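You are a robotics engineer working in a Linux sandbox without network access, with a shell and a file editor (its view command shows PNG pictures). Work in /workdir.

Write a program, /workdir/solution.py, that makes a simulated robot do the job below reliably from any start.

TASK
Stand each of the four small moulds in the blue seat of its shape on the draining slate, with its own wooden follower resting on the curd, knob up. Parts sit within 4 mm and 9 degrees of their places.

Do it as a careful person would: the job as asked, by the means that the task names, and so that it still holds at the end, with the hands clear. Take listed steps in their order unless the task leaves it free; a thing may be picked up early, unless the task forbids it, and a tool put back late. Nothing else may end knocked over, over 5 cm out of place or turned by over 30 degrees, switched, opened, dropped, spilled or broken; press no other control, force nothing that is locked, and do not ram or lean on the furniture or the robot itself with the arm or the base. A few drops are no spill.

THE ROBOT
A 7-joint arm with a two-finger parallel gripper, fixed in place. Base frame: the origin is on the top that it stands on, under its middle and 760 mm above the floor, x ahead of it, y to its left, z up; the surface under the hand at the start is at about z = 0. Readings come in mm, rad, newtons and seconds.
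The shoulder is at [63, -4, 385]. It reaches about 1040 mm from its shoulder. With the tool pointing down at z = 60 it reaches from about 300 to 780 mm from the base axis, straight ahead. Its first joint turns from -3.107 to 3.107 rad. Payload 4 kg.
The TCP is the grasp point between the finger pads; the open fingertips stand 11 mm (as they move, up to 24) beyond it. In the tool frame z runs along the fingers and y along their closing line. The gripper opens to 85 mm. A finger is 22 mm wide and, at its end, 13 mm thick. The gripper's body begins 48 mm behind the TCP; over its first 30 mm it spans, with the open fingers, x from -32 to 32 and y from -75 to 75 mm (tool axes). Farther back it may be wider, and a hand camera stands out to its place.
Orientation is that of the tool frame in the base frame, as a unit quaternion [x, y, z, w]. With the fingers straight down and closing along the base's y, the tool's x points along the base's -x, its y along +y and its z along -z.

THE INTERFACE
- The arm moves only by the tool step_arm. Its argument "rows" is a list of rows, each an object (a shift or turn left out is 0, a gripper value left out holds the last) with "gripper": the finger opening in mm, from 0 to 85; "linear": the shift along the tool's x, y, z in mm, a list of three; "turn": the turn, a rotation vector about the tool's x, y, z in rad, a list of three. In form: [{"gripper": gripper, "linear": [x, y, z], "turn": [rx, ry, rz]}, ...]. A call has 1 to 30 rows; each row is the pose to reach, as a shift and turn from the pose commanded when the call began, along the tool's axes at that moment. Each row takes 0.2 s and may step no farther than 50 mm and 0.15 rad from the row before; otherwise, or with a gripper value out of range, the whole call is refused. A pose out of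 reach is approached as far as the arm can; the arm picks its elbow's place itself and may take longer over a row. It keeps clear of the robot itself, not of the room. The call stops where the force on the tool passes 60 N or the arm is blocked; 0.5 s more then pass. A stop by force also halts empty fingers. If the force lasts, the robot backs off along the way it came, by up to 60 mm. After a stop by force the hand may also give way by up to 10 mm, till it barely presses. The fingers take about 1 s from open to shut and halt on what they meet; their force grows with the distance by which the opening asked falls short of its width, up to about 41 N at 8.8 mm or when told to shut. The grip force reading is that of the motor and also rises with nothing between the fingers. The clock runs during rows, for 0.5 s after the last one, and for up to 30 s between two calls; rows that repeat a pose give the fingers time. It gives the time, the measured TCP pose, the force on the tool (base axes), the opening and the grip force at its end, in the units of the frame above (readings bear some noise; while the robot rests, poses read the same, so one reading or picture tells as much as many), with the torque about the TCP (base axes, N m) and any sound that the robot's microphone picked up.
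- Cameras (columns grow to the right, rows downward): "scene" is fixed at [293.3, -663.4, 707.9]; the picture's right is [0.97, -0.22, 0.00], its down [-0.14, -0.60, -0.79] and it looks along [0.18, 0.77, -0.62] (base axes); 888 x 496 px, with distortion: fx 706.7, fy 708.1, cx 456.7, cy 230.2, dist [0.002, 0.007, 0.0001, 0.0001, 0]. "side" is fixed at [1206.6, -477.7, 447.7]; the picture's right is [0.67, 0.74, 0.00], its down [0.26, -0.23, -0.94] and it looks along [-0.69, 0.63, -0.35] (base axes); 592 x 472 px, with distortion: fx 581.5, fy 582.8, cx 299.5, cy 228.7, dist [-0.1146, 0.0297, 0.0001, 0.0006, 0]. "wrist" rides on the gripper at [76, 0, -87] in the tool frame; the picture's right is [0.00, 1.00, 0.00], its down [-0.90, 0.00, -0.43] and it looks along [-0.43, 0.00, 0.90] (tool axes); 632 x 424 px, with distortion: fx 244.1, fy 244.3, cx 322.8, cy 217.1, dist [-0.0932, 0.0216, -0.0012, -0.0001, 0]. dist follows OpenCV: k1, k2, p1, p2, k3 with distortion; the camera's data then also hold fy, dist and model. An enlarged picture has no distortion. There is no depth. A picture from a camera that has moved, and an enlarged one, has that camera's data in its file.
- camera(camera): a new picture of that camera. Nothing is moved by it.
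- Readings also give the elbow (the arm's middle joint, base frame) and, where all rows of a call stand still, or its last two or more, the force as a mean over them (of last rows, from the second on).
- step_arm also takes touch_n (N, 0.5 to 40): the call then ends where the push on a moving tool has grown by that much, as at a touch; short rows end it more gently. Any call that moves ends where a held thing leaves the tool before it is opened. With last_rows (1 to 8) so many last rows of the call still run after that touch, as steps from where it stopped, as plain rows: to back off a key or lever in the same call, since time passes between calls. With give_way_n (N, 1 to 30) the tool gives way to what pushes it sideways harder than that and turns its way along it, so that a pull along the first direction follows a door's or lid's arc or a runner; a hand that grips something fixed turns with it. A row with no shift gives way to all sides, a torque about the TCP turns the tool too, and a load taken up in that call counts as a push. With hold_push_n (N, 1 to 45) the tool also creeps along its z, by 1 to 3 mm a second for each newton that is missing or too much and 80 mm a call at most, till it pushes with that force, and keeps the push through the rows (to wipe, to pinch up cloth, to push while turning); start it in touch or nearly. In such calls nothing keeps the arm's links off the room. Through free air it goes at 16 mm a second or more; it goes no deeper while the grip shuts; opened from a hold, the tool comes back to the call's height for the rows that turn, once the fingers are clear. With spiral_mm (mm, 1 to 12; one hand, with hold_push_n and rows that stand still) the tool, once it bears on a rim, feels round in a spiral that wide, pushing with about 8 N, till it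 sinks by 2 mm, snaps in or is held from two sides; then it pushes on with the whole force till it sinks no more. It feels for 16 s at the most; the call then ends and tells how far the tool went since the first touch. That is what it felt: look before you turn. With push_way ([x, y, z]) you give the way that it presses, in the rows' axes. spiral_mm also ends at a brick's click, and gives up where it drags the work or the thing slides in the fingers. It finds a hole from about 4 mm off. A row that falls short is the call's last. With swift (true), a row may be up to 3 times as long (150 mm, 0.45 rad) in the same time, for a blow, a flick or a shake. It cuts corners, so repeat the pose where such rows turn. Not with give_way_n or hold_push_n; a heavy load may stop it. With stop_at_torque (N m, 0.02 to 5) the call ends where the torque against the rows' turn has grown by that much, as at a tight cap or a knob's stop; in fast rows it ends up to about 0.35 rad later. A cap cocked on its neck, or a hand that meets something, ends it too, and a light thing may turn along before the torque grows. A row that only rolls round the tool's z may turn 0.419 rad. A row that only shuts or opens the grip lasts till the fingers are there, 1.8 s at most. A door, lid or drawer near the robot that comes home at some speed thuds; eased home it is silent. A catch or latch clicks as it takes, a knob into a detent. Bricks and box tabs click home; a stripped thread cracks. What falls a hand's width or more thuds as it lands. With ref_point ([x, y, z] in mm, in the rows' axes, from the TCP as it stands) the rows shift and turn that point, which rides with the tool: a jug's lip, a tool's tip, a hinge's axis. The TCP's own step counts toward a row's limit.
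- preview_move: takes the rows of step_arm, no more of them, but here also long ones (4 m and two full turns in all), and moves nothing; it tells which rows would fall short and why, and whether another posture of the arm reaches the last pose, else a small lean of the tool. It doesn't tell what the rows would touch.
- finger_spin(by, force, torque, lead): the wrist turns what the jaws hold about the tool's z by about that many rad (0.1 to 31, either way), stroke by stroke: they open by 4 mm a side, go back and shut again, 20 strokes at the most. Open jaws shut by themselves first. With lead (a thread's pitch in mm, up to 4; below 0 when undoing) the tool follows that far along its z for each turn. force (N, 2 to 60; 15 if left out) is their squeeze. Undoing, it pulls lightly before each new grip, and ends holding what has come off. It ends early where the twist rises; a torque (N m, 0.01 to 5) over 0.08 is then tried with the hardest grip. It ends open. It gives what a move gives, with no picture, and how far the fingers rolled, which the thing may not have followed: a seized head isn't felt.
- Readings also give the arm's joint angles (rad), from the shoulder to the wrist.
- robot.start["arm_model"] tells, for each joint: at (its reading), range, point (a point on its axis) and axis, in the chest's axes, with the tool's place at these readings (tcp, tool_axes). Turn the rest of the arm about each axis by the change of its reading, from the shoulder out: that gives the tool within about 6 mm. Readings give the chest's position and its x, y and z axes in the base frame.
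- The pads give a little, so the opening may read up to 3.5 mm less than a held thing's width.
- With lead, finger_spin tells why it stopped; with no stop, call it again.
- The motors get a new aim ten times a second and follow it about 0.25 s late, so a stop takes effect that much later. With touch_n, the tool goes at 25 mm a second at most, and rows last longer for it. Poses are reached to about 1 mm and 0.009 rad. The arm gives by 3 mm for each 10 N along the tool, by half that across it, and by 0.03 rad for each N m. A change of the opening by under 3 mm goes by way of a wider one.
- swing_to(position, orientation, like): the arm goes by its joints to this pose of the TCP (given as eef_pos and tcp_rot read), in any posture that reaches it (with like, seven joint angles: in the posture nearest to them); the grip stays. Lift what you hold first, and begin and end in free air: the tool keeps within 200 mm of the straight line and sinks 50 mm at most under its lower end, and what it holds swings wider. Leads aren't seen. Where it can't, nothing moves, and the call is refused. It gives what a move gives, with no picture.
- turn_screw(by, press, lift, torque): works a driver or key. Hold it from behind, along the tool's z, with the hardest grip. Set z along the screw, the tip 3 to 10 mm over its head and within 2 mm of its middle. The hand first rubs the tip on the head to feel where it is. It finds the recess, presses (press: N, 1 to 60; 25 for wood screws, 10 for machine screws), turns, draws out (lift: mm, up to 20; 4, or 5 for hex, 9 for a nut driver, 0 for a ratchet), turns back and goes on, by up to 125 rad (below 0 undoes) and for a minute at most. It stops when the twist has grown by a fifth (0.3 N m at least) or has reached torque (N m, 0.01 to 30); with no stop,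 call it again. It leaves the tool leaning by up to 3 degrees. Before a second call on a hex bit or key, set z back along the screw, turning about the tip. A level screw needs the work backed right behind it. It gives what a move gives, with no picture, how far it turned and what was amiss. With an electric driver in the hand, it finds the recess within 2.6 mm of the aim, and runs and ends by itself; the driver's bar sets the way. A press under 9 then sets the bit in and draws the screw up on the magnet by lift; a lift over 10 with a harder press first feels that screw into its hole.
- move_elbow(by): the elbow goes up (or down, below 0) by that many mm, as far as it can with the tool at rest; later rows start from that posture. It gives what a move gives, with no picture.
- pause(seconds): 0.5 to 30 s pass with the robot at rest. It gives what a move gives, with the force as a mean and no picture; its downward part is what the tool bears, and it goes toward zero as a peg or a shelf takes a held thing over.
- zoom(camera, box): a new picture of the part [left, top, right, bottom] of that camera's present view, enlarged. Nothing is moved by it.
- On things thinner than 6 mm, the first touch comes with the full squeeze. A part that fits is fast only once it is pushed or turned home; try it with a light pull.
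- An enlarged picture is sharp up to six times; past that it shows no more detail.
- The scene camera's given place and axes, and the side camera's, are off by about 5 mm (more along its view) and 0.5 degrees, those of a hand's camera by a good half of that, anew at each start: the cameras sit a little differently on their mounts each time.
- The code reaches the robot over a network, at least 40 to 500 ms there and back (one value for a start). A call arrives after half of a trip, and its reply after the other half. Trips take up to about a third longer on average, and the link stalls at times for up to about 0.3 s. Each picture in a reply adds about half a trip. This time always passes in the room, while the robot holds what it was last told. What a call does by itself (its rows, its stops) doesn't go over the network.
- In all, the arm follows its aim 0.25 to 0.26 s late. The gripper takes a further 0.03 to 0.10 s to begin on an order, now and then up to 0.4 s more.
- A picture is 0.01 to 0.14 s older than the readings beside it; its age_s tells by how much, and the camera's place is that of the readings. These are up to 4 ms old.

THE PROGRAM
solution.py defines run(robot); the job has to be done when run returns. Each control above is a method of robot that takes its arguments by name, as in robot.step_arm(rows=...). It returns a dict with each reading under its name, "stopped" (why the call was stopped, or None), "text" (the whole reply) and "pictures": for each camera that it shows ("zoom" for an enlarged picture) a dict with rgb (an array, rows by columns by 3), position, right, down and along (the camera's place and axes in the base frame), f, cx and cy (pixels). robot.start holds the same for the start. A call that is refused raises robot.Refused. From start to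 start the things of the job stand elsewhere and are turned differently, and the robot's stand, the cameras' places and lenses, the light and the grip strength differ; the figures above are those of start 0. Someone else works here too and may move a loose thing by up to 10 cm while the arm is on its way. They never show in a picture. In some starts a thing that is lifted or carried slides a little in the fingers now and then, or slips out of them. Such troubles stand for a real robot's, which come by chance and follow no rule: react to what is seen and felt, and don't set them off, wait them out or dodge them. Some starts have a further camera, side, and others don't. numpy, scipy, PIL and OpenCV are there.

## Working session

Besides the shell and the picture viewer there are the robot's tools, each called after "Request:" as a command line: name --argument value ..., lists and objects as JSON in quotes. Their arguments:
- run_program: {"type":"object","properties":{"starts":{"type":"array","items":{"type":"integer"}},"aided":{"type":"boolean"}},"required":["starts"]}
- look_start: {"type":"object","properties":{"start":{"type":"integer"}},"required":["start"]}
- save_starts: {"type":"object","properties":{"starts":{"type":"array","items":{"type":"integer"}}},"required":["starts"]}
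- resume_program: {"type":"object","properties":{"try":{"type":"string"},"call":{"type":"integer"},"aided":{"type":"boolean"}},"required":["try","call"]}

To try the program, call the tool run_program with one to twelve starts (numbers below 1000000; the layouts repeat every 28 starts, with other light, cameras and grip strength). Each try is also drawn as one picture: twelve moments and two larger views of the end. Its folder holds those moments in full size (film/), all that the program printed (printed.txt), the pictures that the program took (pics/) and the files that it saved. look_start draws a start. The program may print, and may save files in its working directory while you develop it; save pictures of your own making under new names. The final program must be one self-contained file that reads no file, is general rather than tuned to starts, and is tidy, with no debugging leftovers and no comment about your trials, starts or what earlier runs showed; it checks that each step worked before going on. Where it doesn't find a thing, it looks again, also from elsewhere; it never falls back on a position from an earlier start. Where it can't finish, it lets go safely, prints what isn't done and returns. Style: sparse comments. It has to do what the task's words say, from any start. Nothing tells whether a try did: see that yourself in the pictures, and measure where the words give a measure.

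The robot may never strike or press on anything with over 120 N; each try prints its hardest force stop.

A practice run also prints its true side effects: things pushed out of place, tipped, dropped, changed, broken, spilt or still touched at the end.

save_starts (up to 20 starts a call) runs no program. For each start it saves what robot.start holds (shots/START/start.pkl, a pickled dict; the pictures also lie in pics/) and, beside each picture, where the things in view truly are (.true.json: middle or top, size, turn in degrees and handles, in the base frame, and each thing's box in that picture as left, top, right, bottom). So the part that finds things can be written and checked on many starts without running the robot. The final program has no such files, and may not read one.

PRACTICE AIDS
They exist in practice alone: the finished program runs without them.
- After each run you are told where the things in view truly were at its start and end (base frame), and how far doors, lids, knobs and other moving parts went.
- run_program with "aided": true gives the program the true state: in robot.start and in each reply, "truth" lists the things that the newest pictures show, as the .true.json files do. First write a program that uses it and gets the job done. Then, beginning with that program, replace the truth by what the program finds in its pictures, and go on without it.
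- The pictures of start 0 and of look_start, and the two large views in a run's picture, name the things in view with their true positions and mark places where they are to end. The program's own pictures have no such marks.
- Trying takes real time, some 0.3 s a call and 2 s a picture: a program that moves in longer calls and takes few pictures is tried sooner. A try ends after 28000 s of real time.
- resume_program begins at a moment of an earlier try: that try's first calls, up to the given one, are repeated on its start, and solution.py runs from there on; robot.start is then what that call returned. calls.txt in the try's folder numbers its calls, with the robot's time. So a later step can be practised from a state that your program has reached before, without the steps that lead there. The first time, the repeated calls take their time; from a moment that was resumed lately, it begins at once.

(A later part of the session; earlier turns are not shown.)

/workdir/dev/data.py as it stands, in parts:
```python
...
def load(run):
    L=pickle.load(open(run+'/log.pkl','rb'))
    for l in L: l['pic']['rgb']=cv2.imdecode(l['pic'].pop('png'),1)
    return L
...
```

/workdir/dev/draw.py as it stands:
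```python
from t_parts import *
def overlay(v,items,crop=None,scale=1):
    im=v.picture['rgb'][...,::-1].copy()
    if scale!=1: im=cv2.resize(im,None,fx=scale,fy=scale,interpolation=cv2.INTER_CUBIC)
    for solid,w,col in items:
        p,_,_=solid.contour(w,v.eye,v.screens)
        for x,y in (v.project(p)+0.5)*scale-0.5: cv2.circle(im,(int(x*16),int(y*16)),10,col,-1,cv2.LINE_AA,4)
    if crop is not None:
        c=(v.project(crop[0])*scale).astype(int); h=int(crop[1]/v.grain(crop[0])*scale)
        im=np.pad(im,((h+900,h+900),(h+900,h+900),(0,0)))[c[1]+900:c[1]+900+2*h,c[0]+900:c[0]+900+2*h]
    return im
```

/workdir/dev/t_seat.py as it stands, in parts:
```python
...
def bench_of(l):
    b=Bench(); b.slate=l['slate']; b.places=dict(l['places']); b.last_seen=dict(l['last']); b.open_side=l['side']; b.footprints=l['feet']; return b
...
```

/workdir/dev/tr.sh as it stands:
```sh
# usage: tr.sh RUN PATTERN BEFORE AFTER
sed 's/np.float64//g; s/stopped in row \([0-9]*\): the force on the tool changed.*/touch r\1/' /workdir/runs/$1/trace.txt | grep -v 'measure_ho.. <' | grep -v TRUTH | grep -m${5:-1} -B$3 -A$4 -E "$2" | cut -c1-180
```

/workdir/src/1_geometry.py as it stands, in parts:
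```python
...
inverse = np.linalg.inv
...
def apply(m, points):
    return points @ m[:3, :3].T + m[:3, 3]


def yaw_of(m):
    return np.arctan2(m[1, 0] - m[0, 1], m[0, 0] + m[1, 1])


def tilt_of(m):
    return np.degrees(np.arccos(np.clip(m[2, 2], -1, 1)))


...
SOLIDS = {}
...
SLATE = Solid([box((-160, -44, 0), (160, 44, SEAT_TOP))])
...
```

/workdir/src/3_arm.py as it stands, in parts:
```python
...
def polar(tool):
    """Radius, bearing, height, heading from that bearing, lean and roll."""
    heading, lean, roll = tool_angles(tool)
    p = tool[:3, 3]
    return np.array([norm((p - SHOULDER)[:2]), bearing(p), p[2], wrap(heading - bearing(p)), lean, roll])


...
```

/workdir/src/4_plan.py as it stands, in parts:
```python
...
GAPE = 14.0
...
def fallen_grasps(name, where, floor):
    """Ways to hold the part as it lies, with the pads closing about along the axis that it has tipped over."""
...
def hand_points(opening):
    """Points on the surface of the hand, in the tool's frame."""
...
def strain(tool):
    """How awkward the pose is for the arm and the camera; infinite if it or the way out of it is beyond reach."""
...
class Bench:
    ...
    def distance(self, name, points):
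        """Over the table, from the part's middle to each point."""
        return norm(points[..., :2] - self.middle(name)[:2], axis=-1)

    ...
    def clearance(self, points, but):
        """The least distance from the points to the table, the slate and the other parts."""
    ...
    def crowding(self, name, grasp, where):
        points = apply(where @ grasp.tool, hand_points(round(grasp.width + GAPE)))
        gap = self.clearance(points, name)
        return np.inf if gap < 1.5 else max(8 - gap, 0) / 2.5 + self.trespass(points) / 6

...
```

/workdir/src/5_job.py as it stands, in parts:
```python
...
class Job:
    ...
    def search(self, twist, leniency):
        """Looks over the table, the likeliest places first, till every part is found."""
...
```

```bash
cd /workdir/dev && cat t_x.py | head -30; cat data.py | head -40; cat > t_r.py <<'EOF'
from t_seat import *
name=('heart','follower')
for run,t0 in (('016_start25',790),('016_start27',760)):
    L=load('/workdir/runs/'+run)
    l=next(l for l in L if l['t']>t0 and name in l['places'])
    b=bench_of(l); w=b.places[name]
    print(run,l['t'],np.round(w,2), 'table',b.table)
    print('knob middle',apply(w,np.array([0,0,25.0])))
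    ways=fallen_grasps(name,w,b.table)
    for g in ways:
        tool=w@g.tool
        print('w %.1f doubt %.1f'%(g.width,g.doubt),polar(tool).round(2),'rel %.0f'%(180-tilt_of(g.tool)),'strain %.1f'%strain(tool),'crowd %.1f'%b.crowding(name,g,w))
EOF
python3 t_r.py
```

```text
from draw import *
import re
def views(run):
    L=load('/workdir/runs/'+run)
    for l in L: l['v']=View(l['pic'],l['mount'],hand_triangles(l['tool'],l['w']))
    return L
if __name__=='__main__':
  ims=[]
  for run,t in (('011_start1',86),('011_start3',427),('011_start26',193),('011_start11',1377)):
    l=[l for l in views(run) if l['t']>t][0]; ims.append(l['pic']['rgb'][...,::-1].copy())
  for run in ('011_start3','011_start7','011_start13','011_start14'):
    L=views(run); n=('heart' if run.endswith('13') else 'triangle','follower')
    k=[i for i,l in enumerate(L) if l['tag']=='inspect' and n in l['places'] and l['places'][n][2,3]>30][0]
    l=L[k]; w=L[k+1]['places'].get(n); print(run,l['places'][n][:3,3],w[:3,3],tilt_of(w))
    ims.append(overlay(l['v'],[(SOLIDS[n],w,(0,0,255)),(SOLIDS[n],l['places'][n],(0,255,0))],(w[:3,3]+10*UP,45),2))
  sheet(ims,4,'a.jpg',(480,400))
import pickle, glob, cv2, numpy as np, sys
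sys.path.insert(0,'/workdir')
def load(run):
    L=pickle.load(open(run+'/log.pkl','rb'))
    for l in L: l['pic']['rgb']=cv2.imdecode(l['pic'].pop('png'),1)
    return L
RUNS=sorted(p[:-8] for p in glob.glob('/workdir/runs/00[89]_*/log.pkl'))
def sheet(ims,cols,path,size=(474,316)):
    ims=[cv2.resize(i,size,interpolation=cv2.INTER_AREA) for i in ims]
    while len(ims)%cols: ims.append(np.zeros_like(ims[0]))
    cv2.imwrite(path,np.vstack([np.hstack(ims[i:i+cols]) for i in range(0,len(ims),cols)]))
016_start25 821.9 [[-5.0000e-01  3.6000e-01 -7.9000e-01  5.5245e+02]
 [ 8.7000e-01  2.0000e-01 -4.5000e-01  3.3677e+02]
 [-0.0000e+00 -9.1000e-01 -4.2000e-01  2.3390e+01]
 [ 0.0000e+00  0.0000e+00  0.0000e+00  1.0000e+00]] table 1.1068809874470025
knob middle [532.71339447 325.49468929  12.97026902]
w 18.0 doubt 0.1 [ 5.6677e+02  6.0000e-01  3.0790e+01 -9.0000e-02  3.8000e-01 -0.0000e+00] rel 93 strain 0.4 crowd inf
w 18.0 doubt 1.0 [ 5.6253e+02  6.0000e-01  3.0610e+01 -9.0000e-02  5.8000e-01 -0.0000e+00] rel 82 strain 0.8 crowd inf
w 18.0 doubt 1.9 [ 5.5807e+02  6.1000e-01  2.9470e+01 -8.0000e-02  7.7000e-01 -0.0000e+00] rel 71 strain 2.4 crowd inf
w 18.0 doubt 3.1 [ 5.5341e+02  6.1000e-01  2.7400e+01 -8.0000e-02  9.6000e-01 -0.0000e+00] rel 60 strain 3.7 crowd inf
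w 18.0 doubt 1.0 [562.53   0.6   30.61   3.06  -0.58   0.  ] rel 82 strain inf crowd inf
w 18.0 doubt 0.1 [ 5.6677e+02  6.0000e-01  3.0790e+01  3.0600e+00 -3.8000e-01  0.0000e+00] rel 93 strain inf crowd inf
w 18.0 doubt 0.0 [ 5.668e+02  6.000e-01  3.071e+01 -8.000e-02  3.800e-01  0.000e+00] rel 93 strain 0.4 crowd inf
w 18.0 doubt 0.9 [ 5.6257e+02  6.0000e-01  3.0530e+01 -9.0000e-02  5.8000e-01  0.0000e+00] rel 82 strain 0.8 crowd inf
w 18.0 doubt 1.9 [ 5.5814e+02  6.1000e-01  2.9390e+01 -9.0000e-02  7.7000e-01  0.0000e+00] rel 71 strain 2.4 crowd inf
w 18.0 doubt 3.0 [ 5.5352e+02  6.1000e-01  2.7320e+01 -9.0000e-02  9.6000e-01 -0.0000e+00] rel 60 strain 3.7 crowd inf
w 18.0 doubt 0.9 [562.57   0.6   30.53   3.06  -0.58   0.  ] rel 82 strain inf crowd inf
w 18.0 doubt 0.0 [ 5.668e+02  6.000e-01  3.071e+01  3.060e+00 -3.800e-01  0.000e+00] rel 93 strain inf crowd inf
w 48.5 doubt 2.2 [ 6.0656e+02  6.0000e-01  2.8090e+01 -8.0000e-02 -5.8000e-01 -0.0000e+00] rel 148 strain inf crowd 1.0
w 48.5 doubt 1.3 [ 6.0274e+02  6.0000e-01  2.7990e+01 -8.0000e-02 -3.8000e-01 -0.0000e+00] rel 137 strain inf crowd 0.9
w 48.5 doubt 1.0 [ 5.9935e+02  6.0000e-01  2.7020e+01 -8.0000e-02 -1.9000e-01 -0.0000e+00] rel 126 strain 1.6 crowd 0.8
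w 48.5 doubt 1.0 [ 5.9656e+02  6.0000e-01  2.5210e+01 -8.0000e-02  0.0000e+00 -0.0000e+00] rel 115 strain 0.0 crowd 0.8
w 48.5 doubt 1.0 [ 5.9378e+02  6.0000e-01  2.7020e+01 -8.0000e-02  1.9000e-01 -0.0000e+00] rel 104 strain 0.1 crowd 0.8
w 48.5 doubt 1.3 [ 5.9038e+02  6.0000e-01  2.7990e+01 -8.0000e-02  3.8000e-01 -0.0000e+00] rel 93 strain 0.4 crowd 0.9
w 48.5 doubt 2.2 [ 5.8656e+02  6.0000e-01  2.8090e+01 -8.0000e-02  5.8000e-01 -0.0000e+00] rel 82 strain 0.8 crowd inf
w 48.5 doubt 3.2 [ 5.8244e+02  6.0000e-01  2.7310e+01 -8.0000e-02  7.7000e-01 -0.0000e+00] rel 71 strain 1.9 crowd inf
w 48.5 doubt 4.4 [ 5.780e+02  6.000e-01  2.569e+01 -8.000e-02  9.600e-01 -0.000e+00] rel 60 strain 3.3 crowd inf
w 48.5 doubt 2.2 [ 5.8656e+02  6.0000e-01  2.8090e+01  3.0600e+00 -5.8000e-01  0.0000e+00] rel 82 strain inf crowd inf
w 48.5 doubt 1.3 [ 5.9038e+02  6.0000e-01  2.7990e+01  3.0600e+00 -3.8000e-01  0.0000e+00] rel 93 strain inf crowd inf
w 48.5 doubt 1.0 [ 5.9378e+02  6.0000e-01  2.7020e+01  3.0600e+00 -1.9000e-01  0.0000e+00] rel 104 strain inf crowd inf
w 48.5 doubt 1.0 [596.56   0.6   25.21   3.06   0.     0.  ] rel 115 strain inf crowd 0.8
w 48.5 doubt 1.0 [5.9935e+02 6.0000e-01 2.7020e+01 3.0600e+00 1.9000e-01 0.0000e+00] rel 126 strain inf crowd 0.8
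w 48.5 doubt 1.3 [6.0274e+02 6.0000e-01 2.7990e+01 3.0600e+00 3.8000e-01 0.0000e+00] rel 137 strain inf crowd 0.9
w 48.5 doubt 2.2 [6.0656e+02 6.0000e-01 2.8090e+01 3.0600e+00 5.8000e-01 0.0000e+00] rel 148 strain inf crowd 1.0
w 48.5 doubt 3.2 [6.1068e+02 6.0000e-01 2.7310e+01 3.0600e+00 7.7000e-01 0.0000e+00] rel 159 strain inf crowd 1.1
w 48.5 doubt 4.4 [6.1513e+02 6.0000e-01 2.5690e+01 3.0600e+00 9.6000e-01 0.0000e+00] rel 170 strain inf crowd 1.3
w 48.5 doubt 4.1 [ 6.0648e+02  6.0000e-01  2.7970e+01 -8.0000e-02 -5.8000e-01  0.0000e+00] rel 148 strain inf crowd 1.0
w 48.5 doubt 3.2 [ 6.0269e+02  6.0000e-01  2.7870e+01 -8.0000e-02 -3.8000e-01 -0.0000e+00] rel 137 strain inf crowd 0.9
w 48.5 doubt 3.0 [ 5.9932e+02  6.0000e-01  2.6900e+01 -8.0000e-02 -1.9000e-01 -0.0000e+00] rel 126 strain 1.6 crowd 0.8
w 48.5 doubt 3.0 [ 5.9656e+02  6.0000e-01  2.5090e+01 -8.0000e-02  0.0000e+00  0.0000e+00] rel 115 strain 0.0 crowd 0.8
w 48.5 doubt 3.0 [ 5.938e+02  6.000e-01  2.690e+01 -8.000e-02  1.900e-01  0.000e+00] rel 104 strain 0.1 crowd 0.8
w 48.5 doubt 3.2 [ 5.9043e+02  6.0000e-01  2.7870e+01 -8.0000e-02  3.8000e-01  0.0000e+00] rel 93 strain 0.4 crowd 0.9
w 48.5 doubt 4.1 [ 5.8664e+02  6.0000e-01  2.7970e+01 -8.0000e-02  5.8000e-01  0.0000e+00] rel 82 strain 0.8 crowd inf
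w 48.5 doubt 5.1 [ 5.8256e+02  6.0000e-01  2.7190e+01 -8.0000e-02  7.7000e-01  0.0000e+00] rel 71 strain 1.9 crowd inf
w 48.5 doubt 6.3 [ 5.7817e+02  6.0000e-01  2.5560e+01 -8.0000e-02  9.6000e-01 -0.0000e+00] rel 60 strain 3.3 crowd inf
w 48.5 doubt 4.1 [ 5.8664e+02  6.0000e-01  2.7970e+01  3.0600e+00 -5.8000e-01  0.0000e+00] rel 82 strain inf crowd inf
w 48.5 doubt 3.2 [ 5.9043e+02  6.0000e-01  2.7870e+01  3.0600e+00 -3.8000e-01  0.0000e+00] rel 93 strain inf crowd inf
w 48.5 doubt 3.0 [ 5.938e+02  6.000e-01  2.690e+01  3.060e+00 -1.900e-01  0.000e+00] rel 104 strain inf crowd inf
w 48.5 doubt 3.0 [596.56   0.6   25.09   3.06   0.     0.  ] rel 115 strain inf crowd 0.8
w 48.5 doubt 3.0 [5.9932e+02 6.0000e-01 2.6900e+01 3.0600e+00 1.9000e-01 0.0000e+00] rel 126 strain inf crowd 0.8
w 48.5 doubt 3.2 [6.0269e+02 6.0000e-01 2.7870e+01 3.0600e+00 3.8000e-01 0.0000e+00] rel 137 strain inf crowd 0.9
w 48.5 doubt 4.1 [6.0648e+02 6.0000e-01 2.7970e+01 3.0600e+00 5.8000e-01 0.0000e+00] rel 148 strain inf crowd 1.0
w 48.5 doubt 5.1 [6.1056e+02 6.0000e-01 2.7190e+01 3.0600e+00 7.7000e-01 0.0000e+00] rel 159 strain inf crowd 1.1
w 48.5 doubt 6.3 [6.1495e+02 6.0000e-01 2.5560e+01 3.0600e+00 9.6000e-01 0.0000e+00] rel 170 strain inf crowd 1.3
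016_start27 787.9 [[ 1.5000e-01 -6.0000e-01 -7.9000e-01  4.9357e+02]
 [-6.5000e-01  5.4000e-01 -5.3000e-01  3.8924e+02]
 [ 7.4000e-01  5.9000e-01 -3.1000e-01  2.0050e+01]
 [ 0.0000e+00  0.0000e+00  0.0000e+00  1.0000e+00]] table 1.4838669565782163
knob middle [473.9024937  375.87797842  12.34928681]
w 17.9 doubt 0.6 [ 5.5161e+02  7.4000e-01  3.1090e+01 -1.4000e-01  3.8000e-01  0.0000e+00] rel 86 strain 0.4 crowd inf
w 17.9 doubt 1.5 [ 5.4717e+02  7.4000e-01  3.0910e+01 -1.4000e-01  5.8000e-01 -0.0000e+00] rel 75 strain 0.8 crowd inf
w 17.9 doubt 2.6 [ 5.4245e+02  7.4000e-01  2.9770e+01 -1.4000e-01  7.7000e-01  0.0000e+00] rel 64 strain 2.6 crowd inf
w 17.9 doubt 1.5 [547.17   0.74  30.91   3.    -0.58  -0.  ] rel 75 strain inf crowd inf
w 17.9 doubt 0.6 [ 5.5161e+02  7.4000e-01  3.1090e+01  3.0000e+00 -3.8000e-01  0.0000e+00] rel 86 strain inf crowd inf
w 45.1 doubt 3.5 [ 5.7684e+02  7.5000e-01  3.6760e+01  2.9600e+00 -1.9000e-01  2.3000e-01] rel 97 strain inf crowd 1.1
w 45.1 doubt 2.4 [5.8075e+02 7.5000e-01 3.5010e+01 2.9200e+00 0.0000e+00 2.3000e-01] rel 108 strain inf crowd 1.0
w 45.1 doubt 3.5 [5.8484e+02 7.5000e-01 3.6760e+01 2.8700e+00 1.9000e-01 2.3000e-01] rel 119 strain inf crowd 1.1
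w 45.1 doubt 3.5 [ 5.8484e+02  7.5000e-01  3.6760e+01 -2.7000e-01 -1.9000e-01 -2.3000e-01] rel 119 strain 2.1 crowd 1.1
w 45.1 doubt 2.4 [ 5.8075e+02  7.5000e-01  3.5010e+01 -2.2000e-01  0.0000e+00 -2.3000e-01] rel 108 strain 0.1 crowd 1.0
w 45.1 doubt 3.5 [ 5.7684e+02  7.5000e-01  3.6760e+01 -1.8000e-01  1.9000e-01 -2.3000e-01] rel 97 strain 0.2 crowd 1.1
w 48.4 doubt 4.9 [ 5.9173e+02  7.3000e-01  2.8360e+01 -1.4000e-01 -5.8000e-01  0.0000e+00] rel 141 strain inf crowd 1.0
w 48.4 doubt 3.9 [ 5.8766e+02  7.4000e-01  2.8270e+01 -1.4000e-01 -3.8000e-01  0.0000e+00] rel 130 strain inf crowd 0.9
w 48.4 doubt 3.0 [ 5.8405e+02  7.4000e-01  2.7300e+01 -1.4000e-01 -1.9000e-01  0.0000e+00] rel 119 strain 0.8 crowd 0.9
w 48.4 doubt 3.0 [ 5.8107e+02  7.4000e-01  2.5490e+01 -1.4000e-01  0.0000e+00  0.0000e+00] rel 108 strain 0.0 crowd 0.9
w 48.4 doubt 3.0 [ 5.7808e+02  7.4000e-01  2.7300e+01 -1.4000e-01  1.9000e-01  0.0000e+00] rel 97 strain 0.1 crowd 0.9
w 48.4 doubt 3.9 [ 5.7447e+02  7.4000e-01  2.8270e+01 -1.4000e-01  3.8000e-01  0.0000e+00] rel 86 strain 0.4 crowd 0.9
w 48.4 doubt 4.9 [ 5.7041e+02  7.4000e-01  2.8360e+01 -1.4000e-01  5.8000e-01 -0.0000e+00] rel 75 strain 0.8 crowd inf
w 48.4 doubt 6.0 [ 5.6596e+02  7.4000e-01  2.7580e+01 -1.4000e-01  7.7000e-01  0.0000e+00] rel 64 strain 2.1 crowd inf
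w 48.4 doubt 4.9 [570.41   0.74  28.36   3.    -0.58  -0.  ] rel 75 strain inf crowd inf
w 48.4 doubt 3.9 [ 5.7447e+02  7.4000e-01  2.8270e+01  3.0000e+00 -3.8000e-01  0.0000e+00] rel 86 strain inf crowd 0.9
w 48.4 doubt 3.0 [ 5.7808e+02  7.4000e-01  2.7300e+01  3.0000e+00 -1.9000e-01 -0.0000e+00] rel 97 strain inf crowd 0.9
w 48.4 doubt 3.0 [581.07   0.74  25.49   3.     0.     0.  ] rel 108 strain inf crowd 0.9
w 48.4 doubt 3.0 [5.8405e+02 7.4000e-01 2.7300e+01 3.0000e+00 1.9000e-01 0.0000e+00] rel 119 strain inf crowd 0.9
w 48.4 doubt 3.9 [5.8766e+02 7.4000e-01 2.8270e+01 3.0000e+00 3.8000e-01 0.0000e+00] rel 130 strain inf crowd 0.9
w 48.4 doubt 4.9 [5.9173e+02 7.3000e-01 2.8360e+01 3.0000e+00 5.8000e-01 0.0000e+00] rel 141 strain inf crowd 1.0
w 48.4 doubt 6.0 [596.18   0.73  27.58   3.     0.77   0.  ] rel 152 strain inf crowd 1.2
```

```bash
cd /workdir/dev && cat > t_r.py <<'EOF'
from t_seat import *
np.set_printoptions(suppress=True,linewidth=200)
name=('heart','follower')
for run,t0 in (('016_start25',790),('016_start27',760)):
    L=load('/workdir/runs/'+run)
    l=next(l for l in L if l['t']>t0 and name in l['places'])
    b=bench_of(l); w=b.places[name]
    print(run,{n:p[:3,3].round().tolist() for n,p in b.places.items()},b.slate[:3,3],yaw_of(b.slate))
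    ways=fallen_grasps(name,w,b.table)
    for g in ways[:3]:
        pts=apply(w@g.tool,hand_points(round(g.width+GAPE)))
        print(pts[:,2].min()-b.table,SLATE.distance(b.slate,pts),{n:round(SOLIDS[n].distance(p,pts),1) for n,p in b.places.items()}, b.clearance(pts,name), apply(inverse(w@g.tool),pts[pts[:,2].argmin()]))
EOF
python3 t_r.py
```

```text
016_start25 {('square', 'follower'): [448.0, 269.0, 49.0], ('triangle', 'mould'): [506.0, 213.0, 16.0], ('triangle', 'follower'): [507.0, 213.0, 51.0], ('heart', 'mould'): [616.0, 100.0, 16.0], ('round', 'mould'): [560.0, 157.0, 15.0], ('square', 'mould'): [450.0, 270.0, 16.0], ('round', 'follower'): [390.0, 461.0, 1.0], ('heart', 'follower'): [552.0, 337.0, 23.0]} [531.86088623 184.86279934   1.10688099] 2.348619146198568
3.799778401468842 14.267277835207175 {('square', 'follower'): np.float64(-0.7), ('triangle', 'mould'): np.float64(5.7), ('triangle', 'follower'): np.float64(7.5), ('heart', 'mould'): np.float64(133.0), ('round', 'mould'): np.float64(56.3), ('square', 'mould'): np.float64(13.3), ('round', 'follower'): np.float64(104.0), ('heart', 'follower'): np.float64(-4.6)} -0.6943389473780712 [-11.5        -30.          23.17715283]
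3.7231640372645316 9.269767624667807 {('square', 'follower'): np.float64(-12.1), ('triangle', 'mould'): np.float64(-3.6), ('triangle', 'follower'): np.float64(-6.8), ('heart', 'mould'): np.float64(132.7), ('round', 'mould'): np.float64(56.3), ('square', 'mould'): np.float64(0.8), ('round', 'follower'): np.float64(99.4), ('heart', 'follower'): np.float64(-3.2)} -12.098319310669764 [-11.5        -30.          23.17715283]
3.6198750143486684 4.848579648838253 {('square', 'follower'): np.float64(-10.9), ('triangle', 'mould'): np.float64(-13.9), ('triangle', 'follower'): np.float64(-7.1), ('heart', 'mould'): np.float64(133.3), ('round', 'mould'): np.float64(56.3), ('square', 'mould'): np.float64(-13.1), ('round', 'follower'): np.float64(94.8), ('heart', 'follower'): np.float64(-1.1)} -13.93339566501151 [-11.5        -30.          23.17715283]
016_start27 {('round', 'follower'): [562.0, 157.0, 50.0], ('square', 'follower'): [449.0, 268.0, 50.0], ('heart', 'mould'): [617.0, 102.0, 16.0], ('triangle', 'mould'): [506.0, 214.0, 16.0], ('square', 'mould'): [450.0, 270.0, 16.0], ('round', 'mould'): [561.0, 158.0, 15.0], ('triangle', 'follower'): [505.0, 214.0, 50.0], ('heart', 'follower'): [494.0, 389.0, 20.0]} [532.64610733 184.20459211   1.48386696] 2.36305641608826
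3.8056200670531144 13.59343751840077 {('round', 'follower'): np.float64(130.8), ('square', 'follower'): np.float64(1.5), ('heart', 'mould'): np.float64(200.0), ('triangle', 'mould'): np.float64(45.6), ('square', 'mould'): np.float64(-0.5), ('round', 'mould'): np.float64(126.0), ('triangle', 'follower'): np.float64(51.1), ('heart', 'follower'): np.float64(-6.6)} -0.5046740408660924 [-11.5        -16.          23.17715283]
3.7287118254440745 9.047822369436766 {('round', 'follower'): np.float64(130.8), ('square', 'follower'): np.float64(-10.3), ('heart', 'mould'): np.float64(199.8), ('triangle', 'mould'): np.float64(45.8), ('square', 'mould'): np.float64(-10.3), ('round', 'mould'): np.float64(125.7), ('triangle', 'follower'): np.float64(49.7), ('heart', 'follower'): np.float64(-4.8)} -10.304892105712186 [-11.5        -23.          23.17715283]
3.6250266064582934 3.4344502268290817 {('round', 'follower'): np.float64(130.6), ('square', 'follower'): np.float64(-14.5), ('heart', 'mould'): np.float64(200.1), ('triangle', 'mould'): np.float64(45.9), ('square', 'mould'): np.float64(-19.7), ('round', 'mould'): np.float64(125.8), ('triangle', 'follower'): np.float64(49.8), ('heart', 'follower'): np.float64(-1.9)} -19.684025797784653 [-11.5        -16.          23.17715283]
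```

```bash
cd /workdir && sh dev/tr.sh 016_start0 "fell short" 22 8 | cut -c1-250
```

```text
 477.6    #229 swing_to 0  [536.7, 93.3, 260.2] F [-0.6, 0.8, -1.1] w 17.6 41.1 j [-0.5, 0.7, -0.7, 2.5, -0.0, -0.8, 0.5]  
 481.4    #230 step_arm 15  [547.5, 79.7, 69.7] F [-1.0, -0.1, 0.3] w 17.6 41.1 j [0.1, 1.0, -0.5, 2.1, -1.2, -0.9, 0.4]  
 482.2    #231 step_arm 1  [547.3, 80.7, 63.4] F [0.4, -0.4, -0.8] w 17.6 40.9 j [0.1, 1.0, -0.5, 2.1, -1.2, -0.9, 0.4]  
 483.9    #232 step_arm 2 {'touch_n': 8} [548.0, 80.0, 47.9] F [0.3, 0.0, 1.4] w 17.6 41.3 j [0.1, 1.1, -0.5, 2.1, -1.1, -0.9, 0.4] touch r2
 483.9 lower > 0.3
 483.9 record > release heart-follower [555.4, 74.1, 1.4]  err [-1.6, -0.5, 1.0] yaw 0.0 tilt 0.2/0 age 0 
 484.8    #233 step_arm 1  [548.1, 79.9, 47.9] F [0.1, 0.6, 0.6] w 27.3 0.0 j [0.1, 1.1, -0.5, 2.1, -1.2, -0.9, 0.4]  
 486.1    #234 step_arm 3  [531.3, 91.6, 76.9] F [0.0, -1.2, 0.0] w 27.3 0.1 j [0.1, 1.0, -0.5, 2.1, -1.2, -0.9, 0.4]  
 487.2    #235 step_arm 3  [500.7, 107.8, 125.6] F [0.4, 0.6, 0.3] w 84.8 0.1 j [0.2, 0.9, -0.6, 2.2, -1.4, -0.9, 0.4]  
 487.2 forget > (('heart', 'follower'), np.False_)
 487.2 forget > (('heart', 'mould'), True)
 491.7    #236 step_arm 19  [853.9, 38.8, 298.0] F [0.3, 0.7, 0.1] w 84.8 0.1 j [-0.2, 1.1, -0.9, 0.8, -2.1, -1.1, 2.5]  
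 491.7 view > 71 #237 examine
 491.7 unwind < 
 492.6    #238 step_arm 1  [854.0, 38.6, 298.1] F [-0.5, 0.1, -0.8] w 84.8 0.0 j [-0.2, 1.1, -0.9, 0.8, -2.1, -1.1, 2.5]  
 502.0    #239 swing_to 0  [659.3, 30.2, 259.9] F [-0.6, 0.3, 0.0] w 84.8 0.1 j [0.1, 0.7, 0.1, 1.4, -0.0, 0.9, -0.2]  
 503.9    #240 step_arm 7  [700.6, -73.9, 299.7] F [-0.3, 0.9, 0.4] w 84.8 0.0 j [-0.1, 0.6, 0.0, 1.5, -0.0, 0.5, 0.0]  
 503.9 view > 72 #241 examine
 506.6    #242 step_arm 9  [823.2, -218.3, 298.2] F [-0.4, 0.0, -0.1] w 84.8 0.1 j [-0.3, 0.9, -0.0, 0.8, -0.1, 0.9, 0.2]  
 506.6 view > 73 #243 examine
 506.6 record > inspect heart-mould [863.4, -92.6, 15.8] 0.77 err [0.6, -0.0, 1.8] yaw -0.1 tilt 0.6/0 age 0 DONE
 506.6 inspect > heart-mould 3 True [[0.81, 0.72], [0.85, 0.7], [0.82, 0.69]] | true z 38.0 tilt 0
 506.6 move ! Setback('the arm did not get there (fell short)')
 512.1    #244 step_arm 15  [515.4, 70.4, 294.3] F [0.4, -0.4, 0.0] w 84.8 0.0 j [0.1, 0.3, -0.0, 2.0, 0.0, 0.5, -0.0]  
 512.1 view > 74 #245 search
 512.1 record > spot_missing heart-follower [558.2, 74.8, 1.0] 0.74 err [1.1, 0.1, 0.7] yaw 0.4 tilt 0.0/0 age 0 
 512.1 move < (('heart', 'follower'), 'cost 3.1', [495.43, 0.16, 46.61, -0.66, 0.59, -0.0], [799.82, -0.11, 94.45, -0.41, 0.59, -0.01], 18.0, 'tilt 0>1')
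 518.0    #246 step_arm 10  [499.9, 106.8, 130.1] F [0.1, -0.3, 0.2] w 84.8 0.1 j [1.1, 0.9, 0.7, 2.2, -0.2, -0.1, -0.9]  
 518.0 view > 75 #247 review
 518.0 record > remeasure heart-follower [557.4, 74.6, 1.0] 0.77 err [0.4, -0.0, 0.7] yaw 0.3 tilt 0.0/0 age 0 
 518.0 record > review heart-follower [557.4, 74.6, 1.0] 0.77 err [0.4, -0.0, 0.7] yaw 0.3 tilt 0.0/0 age 0 
```

```bash
cd /workdir && grep -n "" runs/016_start0/trace.txt | awk -F: '{t=$2+0; if (t>425 && t<480 || t>517) print}' | cut -c1-260 | head -60
```

```text
350: 426.8    #201 step_arm 3 {'touch_n': 4} [881.1, 103.2, 45.4] F [0.0, -0.2, 0.3] w 31.7 0.0 j [0.2, 1.3, 0.1, 0.9, -0.4, 0.3, 0.3]  
351: 427.9    #202 step_arm 1  [881.1, 103.2, 46.8] F [0.6, 0.3, 0.1] w 18.1 40.6 j [0.2, 1.3, 0.1, 0.9, -0.4, 0.3, 0.3]  
352: 431.9    #203 step_arm 16  [773.8, -92.0, 129.2] F [0.5, -0.4, -0.2] w 18.1 40.6 j [-0.2, 1.0, -0.0, 1.5, -0.3, 0.1, 0.4]  
353: 431.9 measure_hold < 
354: 431.9 view > 64 #204 measure_hold
355: 431.9 measure_hold > ([0.2, 1.1, -0.4], [-0.0, -0.1, 0.1], '0.50', 'err [0.4, 0.6, 1.5] yaw 1.1 tilt 0.1/0 age 0')
356: 431.9 measure_home < 
357: 431.9 view > 65 #205 measure_home
358: 431.9 measure_home > (False, [0.0, 0.0, 0.0], '0.00', '0.17')
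359: 434.6    #206 step_arm 6  [725.0, -88.2, 147.4] F [-0.4, 0.8, -0.1] w 18.1 41.0 j [-0.2, 0.9, -0.1, 1.7, -0.3, 0.0, 0.4]  
360: 434.6 measure_hold < 
361: 434.6 view > 66 #207 measure_hold
362: 434.6 measure_hold > ([-0.1, 0.3, -0.2], [-0.0, 0.1, 0.3], '0.37', 'err [0.4, 0.0, 1.9] yaw 1.4 tilt 0.5/0 age 0')
363: 434.6 measure_home < 
364: 434.6 view > 67 #208 measure_home
365: 434.6 record > measure_home round-mould [784.5, -91.7, 15.6] 0.83 err [-0.6, 0.3, 1.6] yaw -0.1 tilt 0.2/0 age 0 DONE
366: 434.6 measure_home > (True, [-0.5, -0.4, -0.0], '0.02', '0.83')
367: 437.5    #209 step_arm 6  [773.5, -91.5, 122.4] F [-0.4, 0.0, 0.0] w 18.1 40.6 j [-0.2, 1.0, -0.1, 1.5, -0.3, 0.1, 0.4]  
368: 438.5    #210 step_arm 1  [774.2, -91.6, 115.0] F [-0.2, 0.7, -0.4] w 18.1 40.2 j [-0.2, 1.0, -0.1, 1.5, -0.3, 0.1, 0.4]  
369: 440.4    #211 step_arm 2 {'touch_n': 8} [774.4, -90.7, 93.8] F [0.7, -0.6, 0.9] w 18.1 40.5 j [-0.2, 1.0, -0.1, 1.5, -0.3, 0.0, 0.4] stopped in row 2: the force on the tool changed by as much as was aske 
370: 440.4 lower > 0.1
371: 440.4 record > release round-follower [785.1, -91.5, 48.7]  err [-0.1, -0.5, 1.3] yaw 0.9 tilt 0.6/0 age 0 DONE
372: 441.4    #212 step_arm 1  [773.9, -90.4, 93.2] F [-0.3, 0.1, -0.6] w 27.7 0.1 j [-0.2, 1.0, -0.1, 1.5, -0.3, 0.1, 0.4]  
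373: 442.5    #213 step_arm 3  [754.4, -90.4, 121.5] F [-0.2, -0.3, -1.2] w 27.7 0.0 j [-0.2, 0.9, -0.1, 1.6, -0.3, 0.1, 0.4]  
374: 443.5    #214 step_arm 2  [719.8, -87.8, 171.6] F [-0.1, -0.5, 0.4] w 85.3 0.8 j [-0.2, 0.8, -0.1, 1.7, -0.3, 0.1, 0.4]  
375: 443.5 view > 68 #215 move
376: 443.5 record > inspect round-follower [785.1, -91.4, 49.2] 0.64 err [0.1, -0.4, 1.9] yaw -0.1 tilt 0.0/0 age 0 DONE
377: 443.5 inspect > round-follower 1 True [[0.81, 0.67]] | true z 67.0 tilt 0
378: 443.5 move < (('heart', 'follower'), 'cost 4.2', [314.45, 0.35, 46.62, 1.89, 0.59, -0.0], [799.16, -0.11, 93.42, -0.41, 0.59, -0.0], 18.0, 'tilt 0>0')
379: 449.5    #216 step_arm 23  [391.2, 62.7, 130.2] F [-0.8, -0.2, 0.6] w 85.3 0.1 j [-0.8, 1.2, -1.0, 1.8, 0.5, 1.0, 1.8]  
380: 449.5 view > 69 #217 review
381: 449.5 record > remeasure heart-follower [349.6, 114.7, 1.0] 0.77 err [1.7, -0.5, 0.7] yaw -0.6 tilt 0.0/0 age 0 
382: 449.5 record > review heart-follower [349.6, 114.7, 1.0] 0.77 err [1.7, -0.5, 0.7] yaw -0.6 tilt 0.0/0 age 0 
383: 451.4    #218 step_arm 4  [375.6, 82.6, 93.0] F [0.7, -1.0, -0.4] w 32.5 0.0 j [-0.7, 1.2, -1.0, 1.9, 0.6, 0.9, 1.7]  
384: 451.4 view > 70 #219 review
385: 451.4 record > remeasure heart-follower [349.8, 114.8, 1.0] 0.75 err [1.9, -0.4, 0.7] yaw -0.5 tilt 0.0/0 age 0 
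386: 451.4 record > review heart-follower [349.8, 114.8, 1.0] 0.75 err [1.9, -0.4, 0.7] yaw -0.5 tilt 0.0/0 age 0 
387: 452.8    #220 step_arm 1  [371.6, 87.2, 83.7] F [-0.5, -0.2, -1.1] w 32.5 0.0 j [-0.7, 1.2, -1.0, 1.9, 0.6, 0.8, 1.7]  
388: 455.3    #221 step_arm 3 {'touch_n': 4} [354.4, 106.7, 47.5] F [0.0, 0.0, -0.2] w 32.5 0.1 j [-0.7, 1.3, -0.9, 2.0, 0.7, 0.7, 1.7]  
389: 456.6    #222 step_arm 1  [354.5, 106.7, 47.6] F [0.0, -0.7, 1.0] w 17.6 40.6 j [-0.7, 1.3, -0.9, 2.0, 0.7, 0.7, 1.7]  
390: 461.1    #223 step_arm 30  [431.8, 78.2, 103.2] F [0.2, -0.6, -0.2] w 17.6 40.8 j [-1.0, 1.4, -0.8, 2.5, 0.2, -0.7, 1.4]  
391: 461.1 unwind < 
392: 464.6    #224 step_arm 6  [434.5, 78.0, 119.5] F [-0.3, 0.9, 0.3] w 17.6 40.6 j [-1.3, 2.0, -1.5, 2.5, -0.9, -1.0, 2.7]  
393: 465.4    #225 step_arm 5  [435.2, 77.1, 128.8] F [0.2, -0.7, 0.3] w 17.6 40.9 j [-1.3, 2.0, -1.5, 2.5, -0.9, -1.0, 2.6]  
394: 472.9    #226 swing_to 0  [529.5, 99.1, 259.1] F [-0.4, 0.0, 0.1] w 17.6 41.4 j [-0.9, 0.8, -1.0, 2.3, 0.7, -0.2, 0.3]  
395: 475.3    #227 step_arm 17  [536.5, 92.9, 217.5] F [0.5, 0.4, 0.4] w 17.6 40.2 j [-0.6, 0.9, -0.8, 2.5, -0.1, -1.0, 0.8]  
396: 475.3 unwind < 
397: 476.2    #228 step_arm 2  [536.5, 93.3, 260.5] F [0.1, 0.8, -0.1] w 17.6 40.6 j [-0.6, 0.8, -0.9, 2.5, -0.2, -0.8, 0.7]  
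398: 477.6    #229 swing_to 0  [536.7, 93.3, 260.2] F [-0.6, 0.8, -1.1] w 17.6 41.1 j [-0.5, 0.7, -0.7, 2.5, -0.0, -0.8, 0.5]  
425: 518.0    #246 step_arm 10  [499.9, 106.8, 130.1] F [0.1, -0.3, 0.2] w 84.8 0.1 j [1.1, 0.9, 0.7, 2.2, -0.2, -0.1, -0.9]  
426: 518.0 view > 75 #247 review
427: 518.0 record > remeasure heart-follower [557.4, 74.6, 1.0] 0.77 err [0.4, -0.0, 0.7] yaw 0.3 tilt 0.0/0 age 0 
428: 518.0 record > review heart-follower [557.4, 74.6, 1.0] 0.77 err [0.4, -0.0, 0.7] yaw 0.3 tilt 0.0/0 age 0 
429: 519.8    #248 step_arm 3  [520.7, 94.6, 91.0] F [0.4, -0.7, -0.9] w 32.1 0.0 j [1.0, 1.0, 0.6, 2.2, -0.2, -0.2, -0.9]  
430: 519.8 view > 76 #249 review
431: 519.8 record > remeasure heart-follower [556.9, 74.5, 1.0] 0.72 err [-0.1, -0.1, 0.7] yaw 0.1 tilt 0.0/0 age 0 
432: 519.8 record > review heart-follower [556.9, 74.5, 1.0] 0.72 err [-0.1, -0.1, 0.7] yaw 0.1 tilt 0.0/0 age 0 
433: 521.2    #250 step_arm 1  [524.9, 91.3, 83.0] F [-0.3, 0.3, -0.6] w 32.1 0.0 j [0.9, 1.0, 0.6, 2.2, -0.2, -0.2, -0.9]  
434: 523.6    #251 step_arm 3 {'touch_n': 4} [547.3, 80.1, 47.0] F [0.3, 0.7, -0.7] w 32.1 0.0 j [0.9, 1.1, 0.6, 2.1, -0.2, -0.2, -0.9]  
435: 524.9    #252 step_arm 1  [547.3, 80.0, 46.9] F [0.3, -0.4, -0.7] w 17.8 40.9 j [0.9, 1.1, 0.6, 2.1, -0.2, -0.2, -0.9]  
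```

```bash
cd /workdir && python3 - <<'EOF'
import re,glob
for f in sorted(glob.glob('runs/01[3-6]_*/trace.txt')):
    J=[(float(l.split()[0]),eval(m.group(1))) for l in open(f) for m in [re.search(r' j (\[.*?\])',l)] if m]
    bad=[(t,j) for t,j in J if j[3]>=2.4 or j[1]>=1.6 or abs(j[2])>1.2]
    print(f.split('/')[1],len(J),'short',open(f).read().count('fell short'),'unwind',open(f).read().count('unwind <'),len(bad),bad[:2])
EOF
```

```text
013_start1 111 short 0 unwind 0 0 []
013_start10 102 short 0 unwind 0 0 []
013_start11 136 short 0 unwind 3 25 [(176.6, [-0.1, 0.5, 0.2, 2.5, -0.5, 0.2, 0.4]), (179.8, [-0.3, 0.7, -0.0, 2.5, -0.6, -0.0, 0.4])]
013_start15 112 short 0 unwind 0 0 []
013_start16 126 short 0 unwind 0 8 [(160.3, [0.0, 0.5, -0.2, 2.4, 0.3, 0.3, -0.3]), (163.7, [0.1, 0.7, -0.0, 2.4, 0.3, 0.1, -0.4])]
013_start17 135 short 0 unwind 0 0 []
013_start18 271 short 0 unwind 6 9 [(237.5, [0.6, 1.4, 1.4, 0.9, -1.3, 2.0, -3.1]), (239.2, [0.6, 1.3, 1.5, 0.8, -1.3, 2.1, -3.1])]
013_start19 105 short 0 unwind 0 0 []
013_start26 117 short 0 unwind 0 3 [(286.4, [-0.2, 0.7, -0.0, 2.4, 0.1, 0.1, 0.3]), (288.9, [-0.2, 0.8, 0.0, 2.4, 0.1, -0.1, 0.3])]
013_start3 171 short 0 unwind 1 13 [(235.2, [-1.4, 0.5, 0.0, 2.4, -0.1, 0.2, 0.2]), (237.2, [-1.4, 0.7, 0.0, 2.4, -0.1, 0.0, 0.2])]
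013_start4 125 short 0 unwind 0 0 []
013_start8 108 short 0 unwind 0 0 []
014_start13 415 short 0 unwind 6 31 [(80.2, [-1.7, 0.6, -1.4, 2.0, 0.3, 1.0, 1.5]), (85.7, [-1.7, 0.6, -1.4, 2.0, 0.3, 1.0, 1.5])]
014_start14 235 short 1 unwind 2 0 []
014_start20 151 short 0 unwind 0 0 []
014_start6 201 short 0 unwind 1 2 [(92.1, [-1.7, 0.5, -1.3, 2.0, 0.2, 1.0, 1.6]), (97.5, [-1.7, 0.5, -1.3, 2.0, 0.2, 1.0, 1.6])]
014_start7 145 short 0 unwind 1 10 [(232.6, [0.6, 0.5, 0.4, 2.4, -0.7, 0.3, 0.6]), (235.3, [0.4, 0.7, 0.1, 2.4, -0.8, 0.1, 0.7])]
014_start9 377 short 0 unwind 2 3 [(416.0, [-1.0, 1.1, -1.3, 1.3, 0.6, 1.5, 1.8]), (431.0, [0.2, -0.1, 0.3, 2.4, 0.1, 0.5, -0.1])]
015_start13 173 short 0 unwind 2 11 [(74.0, [-1.7, 0.6, -1.4, 2.0, 0.3, 1.0, 1.5]), (78.5, [-1.7, 0.6, -1.4, 2.0, 0.3, 1.0, 1.5])]
015_start21 186 short 0 unwind 1 7 [(214.0, [0.1, -0.1, 0.4, 2.4, 0.1, 0.5, -0.1]), (402.1, [0.5, -0.1, 0.7, 2.4, 0.2, 0.5, -0.2])]
015_start22 173 short 0 unwind 1 0 []
015_start23 168 short 0 unwind 3 21 [(85.9, [-1.0, 0.7, -1.4, 2.0, 0.4, 1.0, 1.4]), (92.2, [-1.0, 0.7, -1.4, 2.0, 0.4, 1.0, 1.4])]
015_start6 185 short 0 unwind 1 0 []
015_start9 210 short 0 unwind 0 0 []
016_start0 186 short 1 unwind 3 7 [(0.8, [0.7, 0.8, 1.4, 1.5, -0.8, 1.5, -2.5]), (461.1, [-1.0, 1.4, -0.8, 2.5, 0.2, -0.7, 1.4])]
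016_start1 221 short 0 unwind 1 6 [(305.6, [1.2, -0.1, 0.3, 2.4, 0.1, 0.5, -0.1]), (565.2, [1.5, -0.4, 0.5, 2.5, 0.5, 0.6, -0.6])]
016_start12 178 short 0 unwind 2 9 [(290.0, [0.7, -0.4, 0.2, 2.5, 0.2, 0.8, -0.3]), (341.9, [-0.2, 1.5, -1.0, 2.4, -0.7, -1.8, 0.7])]
016_start2 144 short 0 unwind 0 1 [(330.9, [0.4, -0.0, -0.0, 2.4, -0.0, 0.5, 0.0])]
016_start24 150 short 0 unwind 2 7 [(143.9, [-0.4, 1.7, -1.2, 1.4, 0.3, 0.7, 1.6]), (145.3, [-0.4, 1.7, -1.2, 1.4, 0.3, 0.7, 1.6])]
016_start25 669 short 0 unwind 2 18 [(604.2, [-0.1, 1.6, -0.9, 1.9, 0.1, -0.3, 1.5]), (605.4, [-0.1, 1.6, -0.9, 1.9, 0.1, -0.3, 1.5])]
016_start27 360 short 0 unwind 0 0 []
016_start5 208 short 0 unwind 0 2 [(489.9, [0.7, -0.0, 0.2, 2.4, 0.0, 0.5, -0.0]), (567.3, [1.1, -0.1, 0.4, 2.4, 0.1, 0.5, -0.1])]
```

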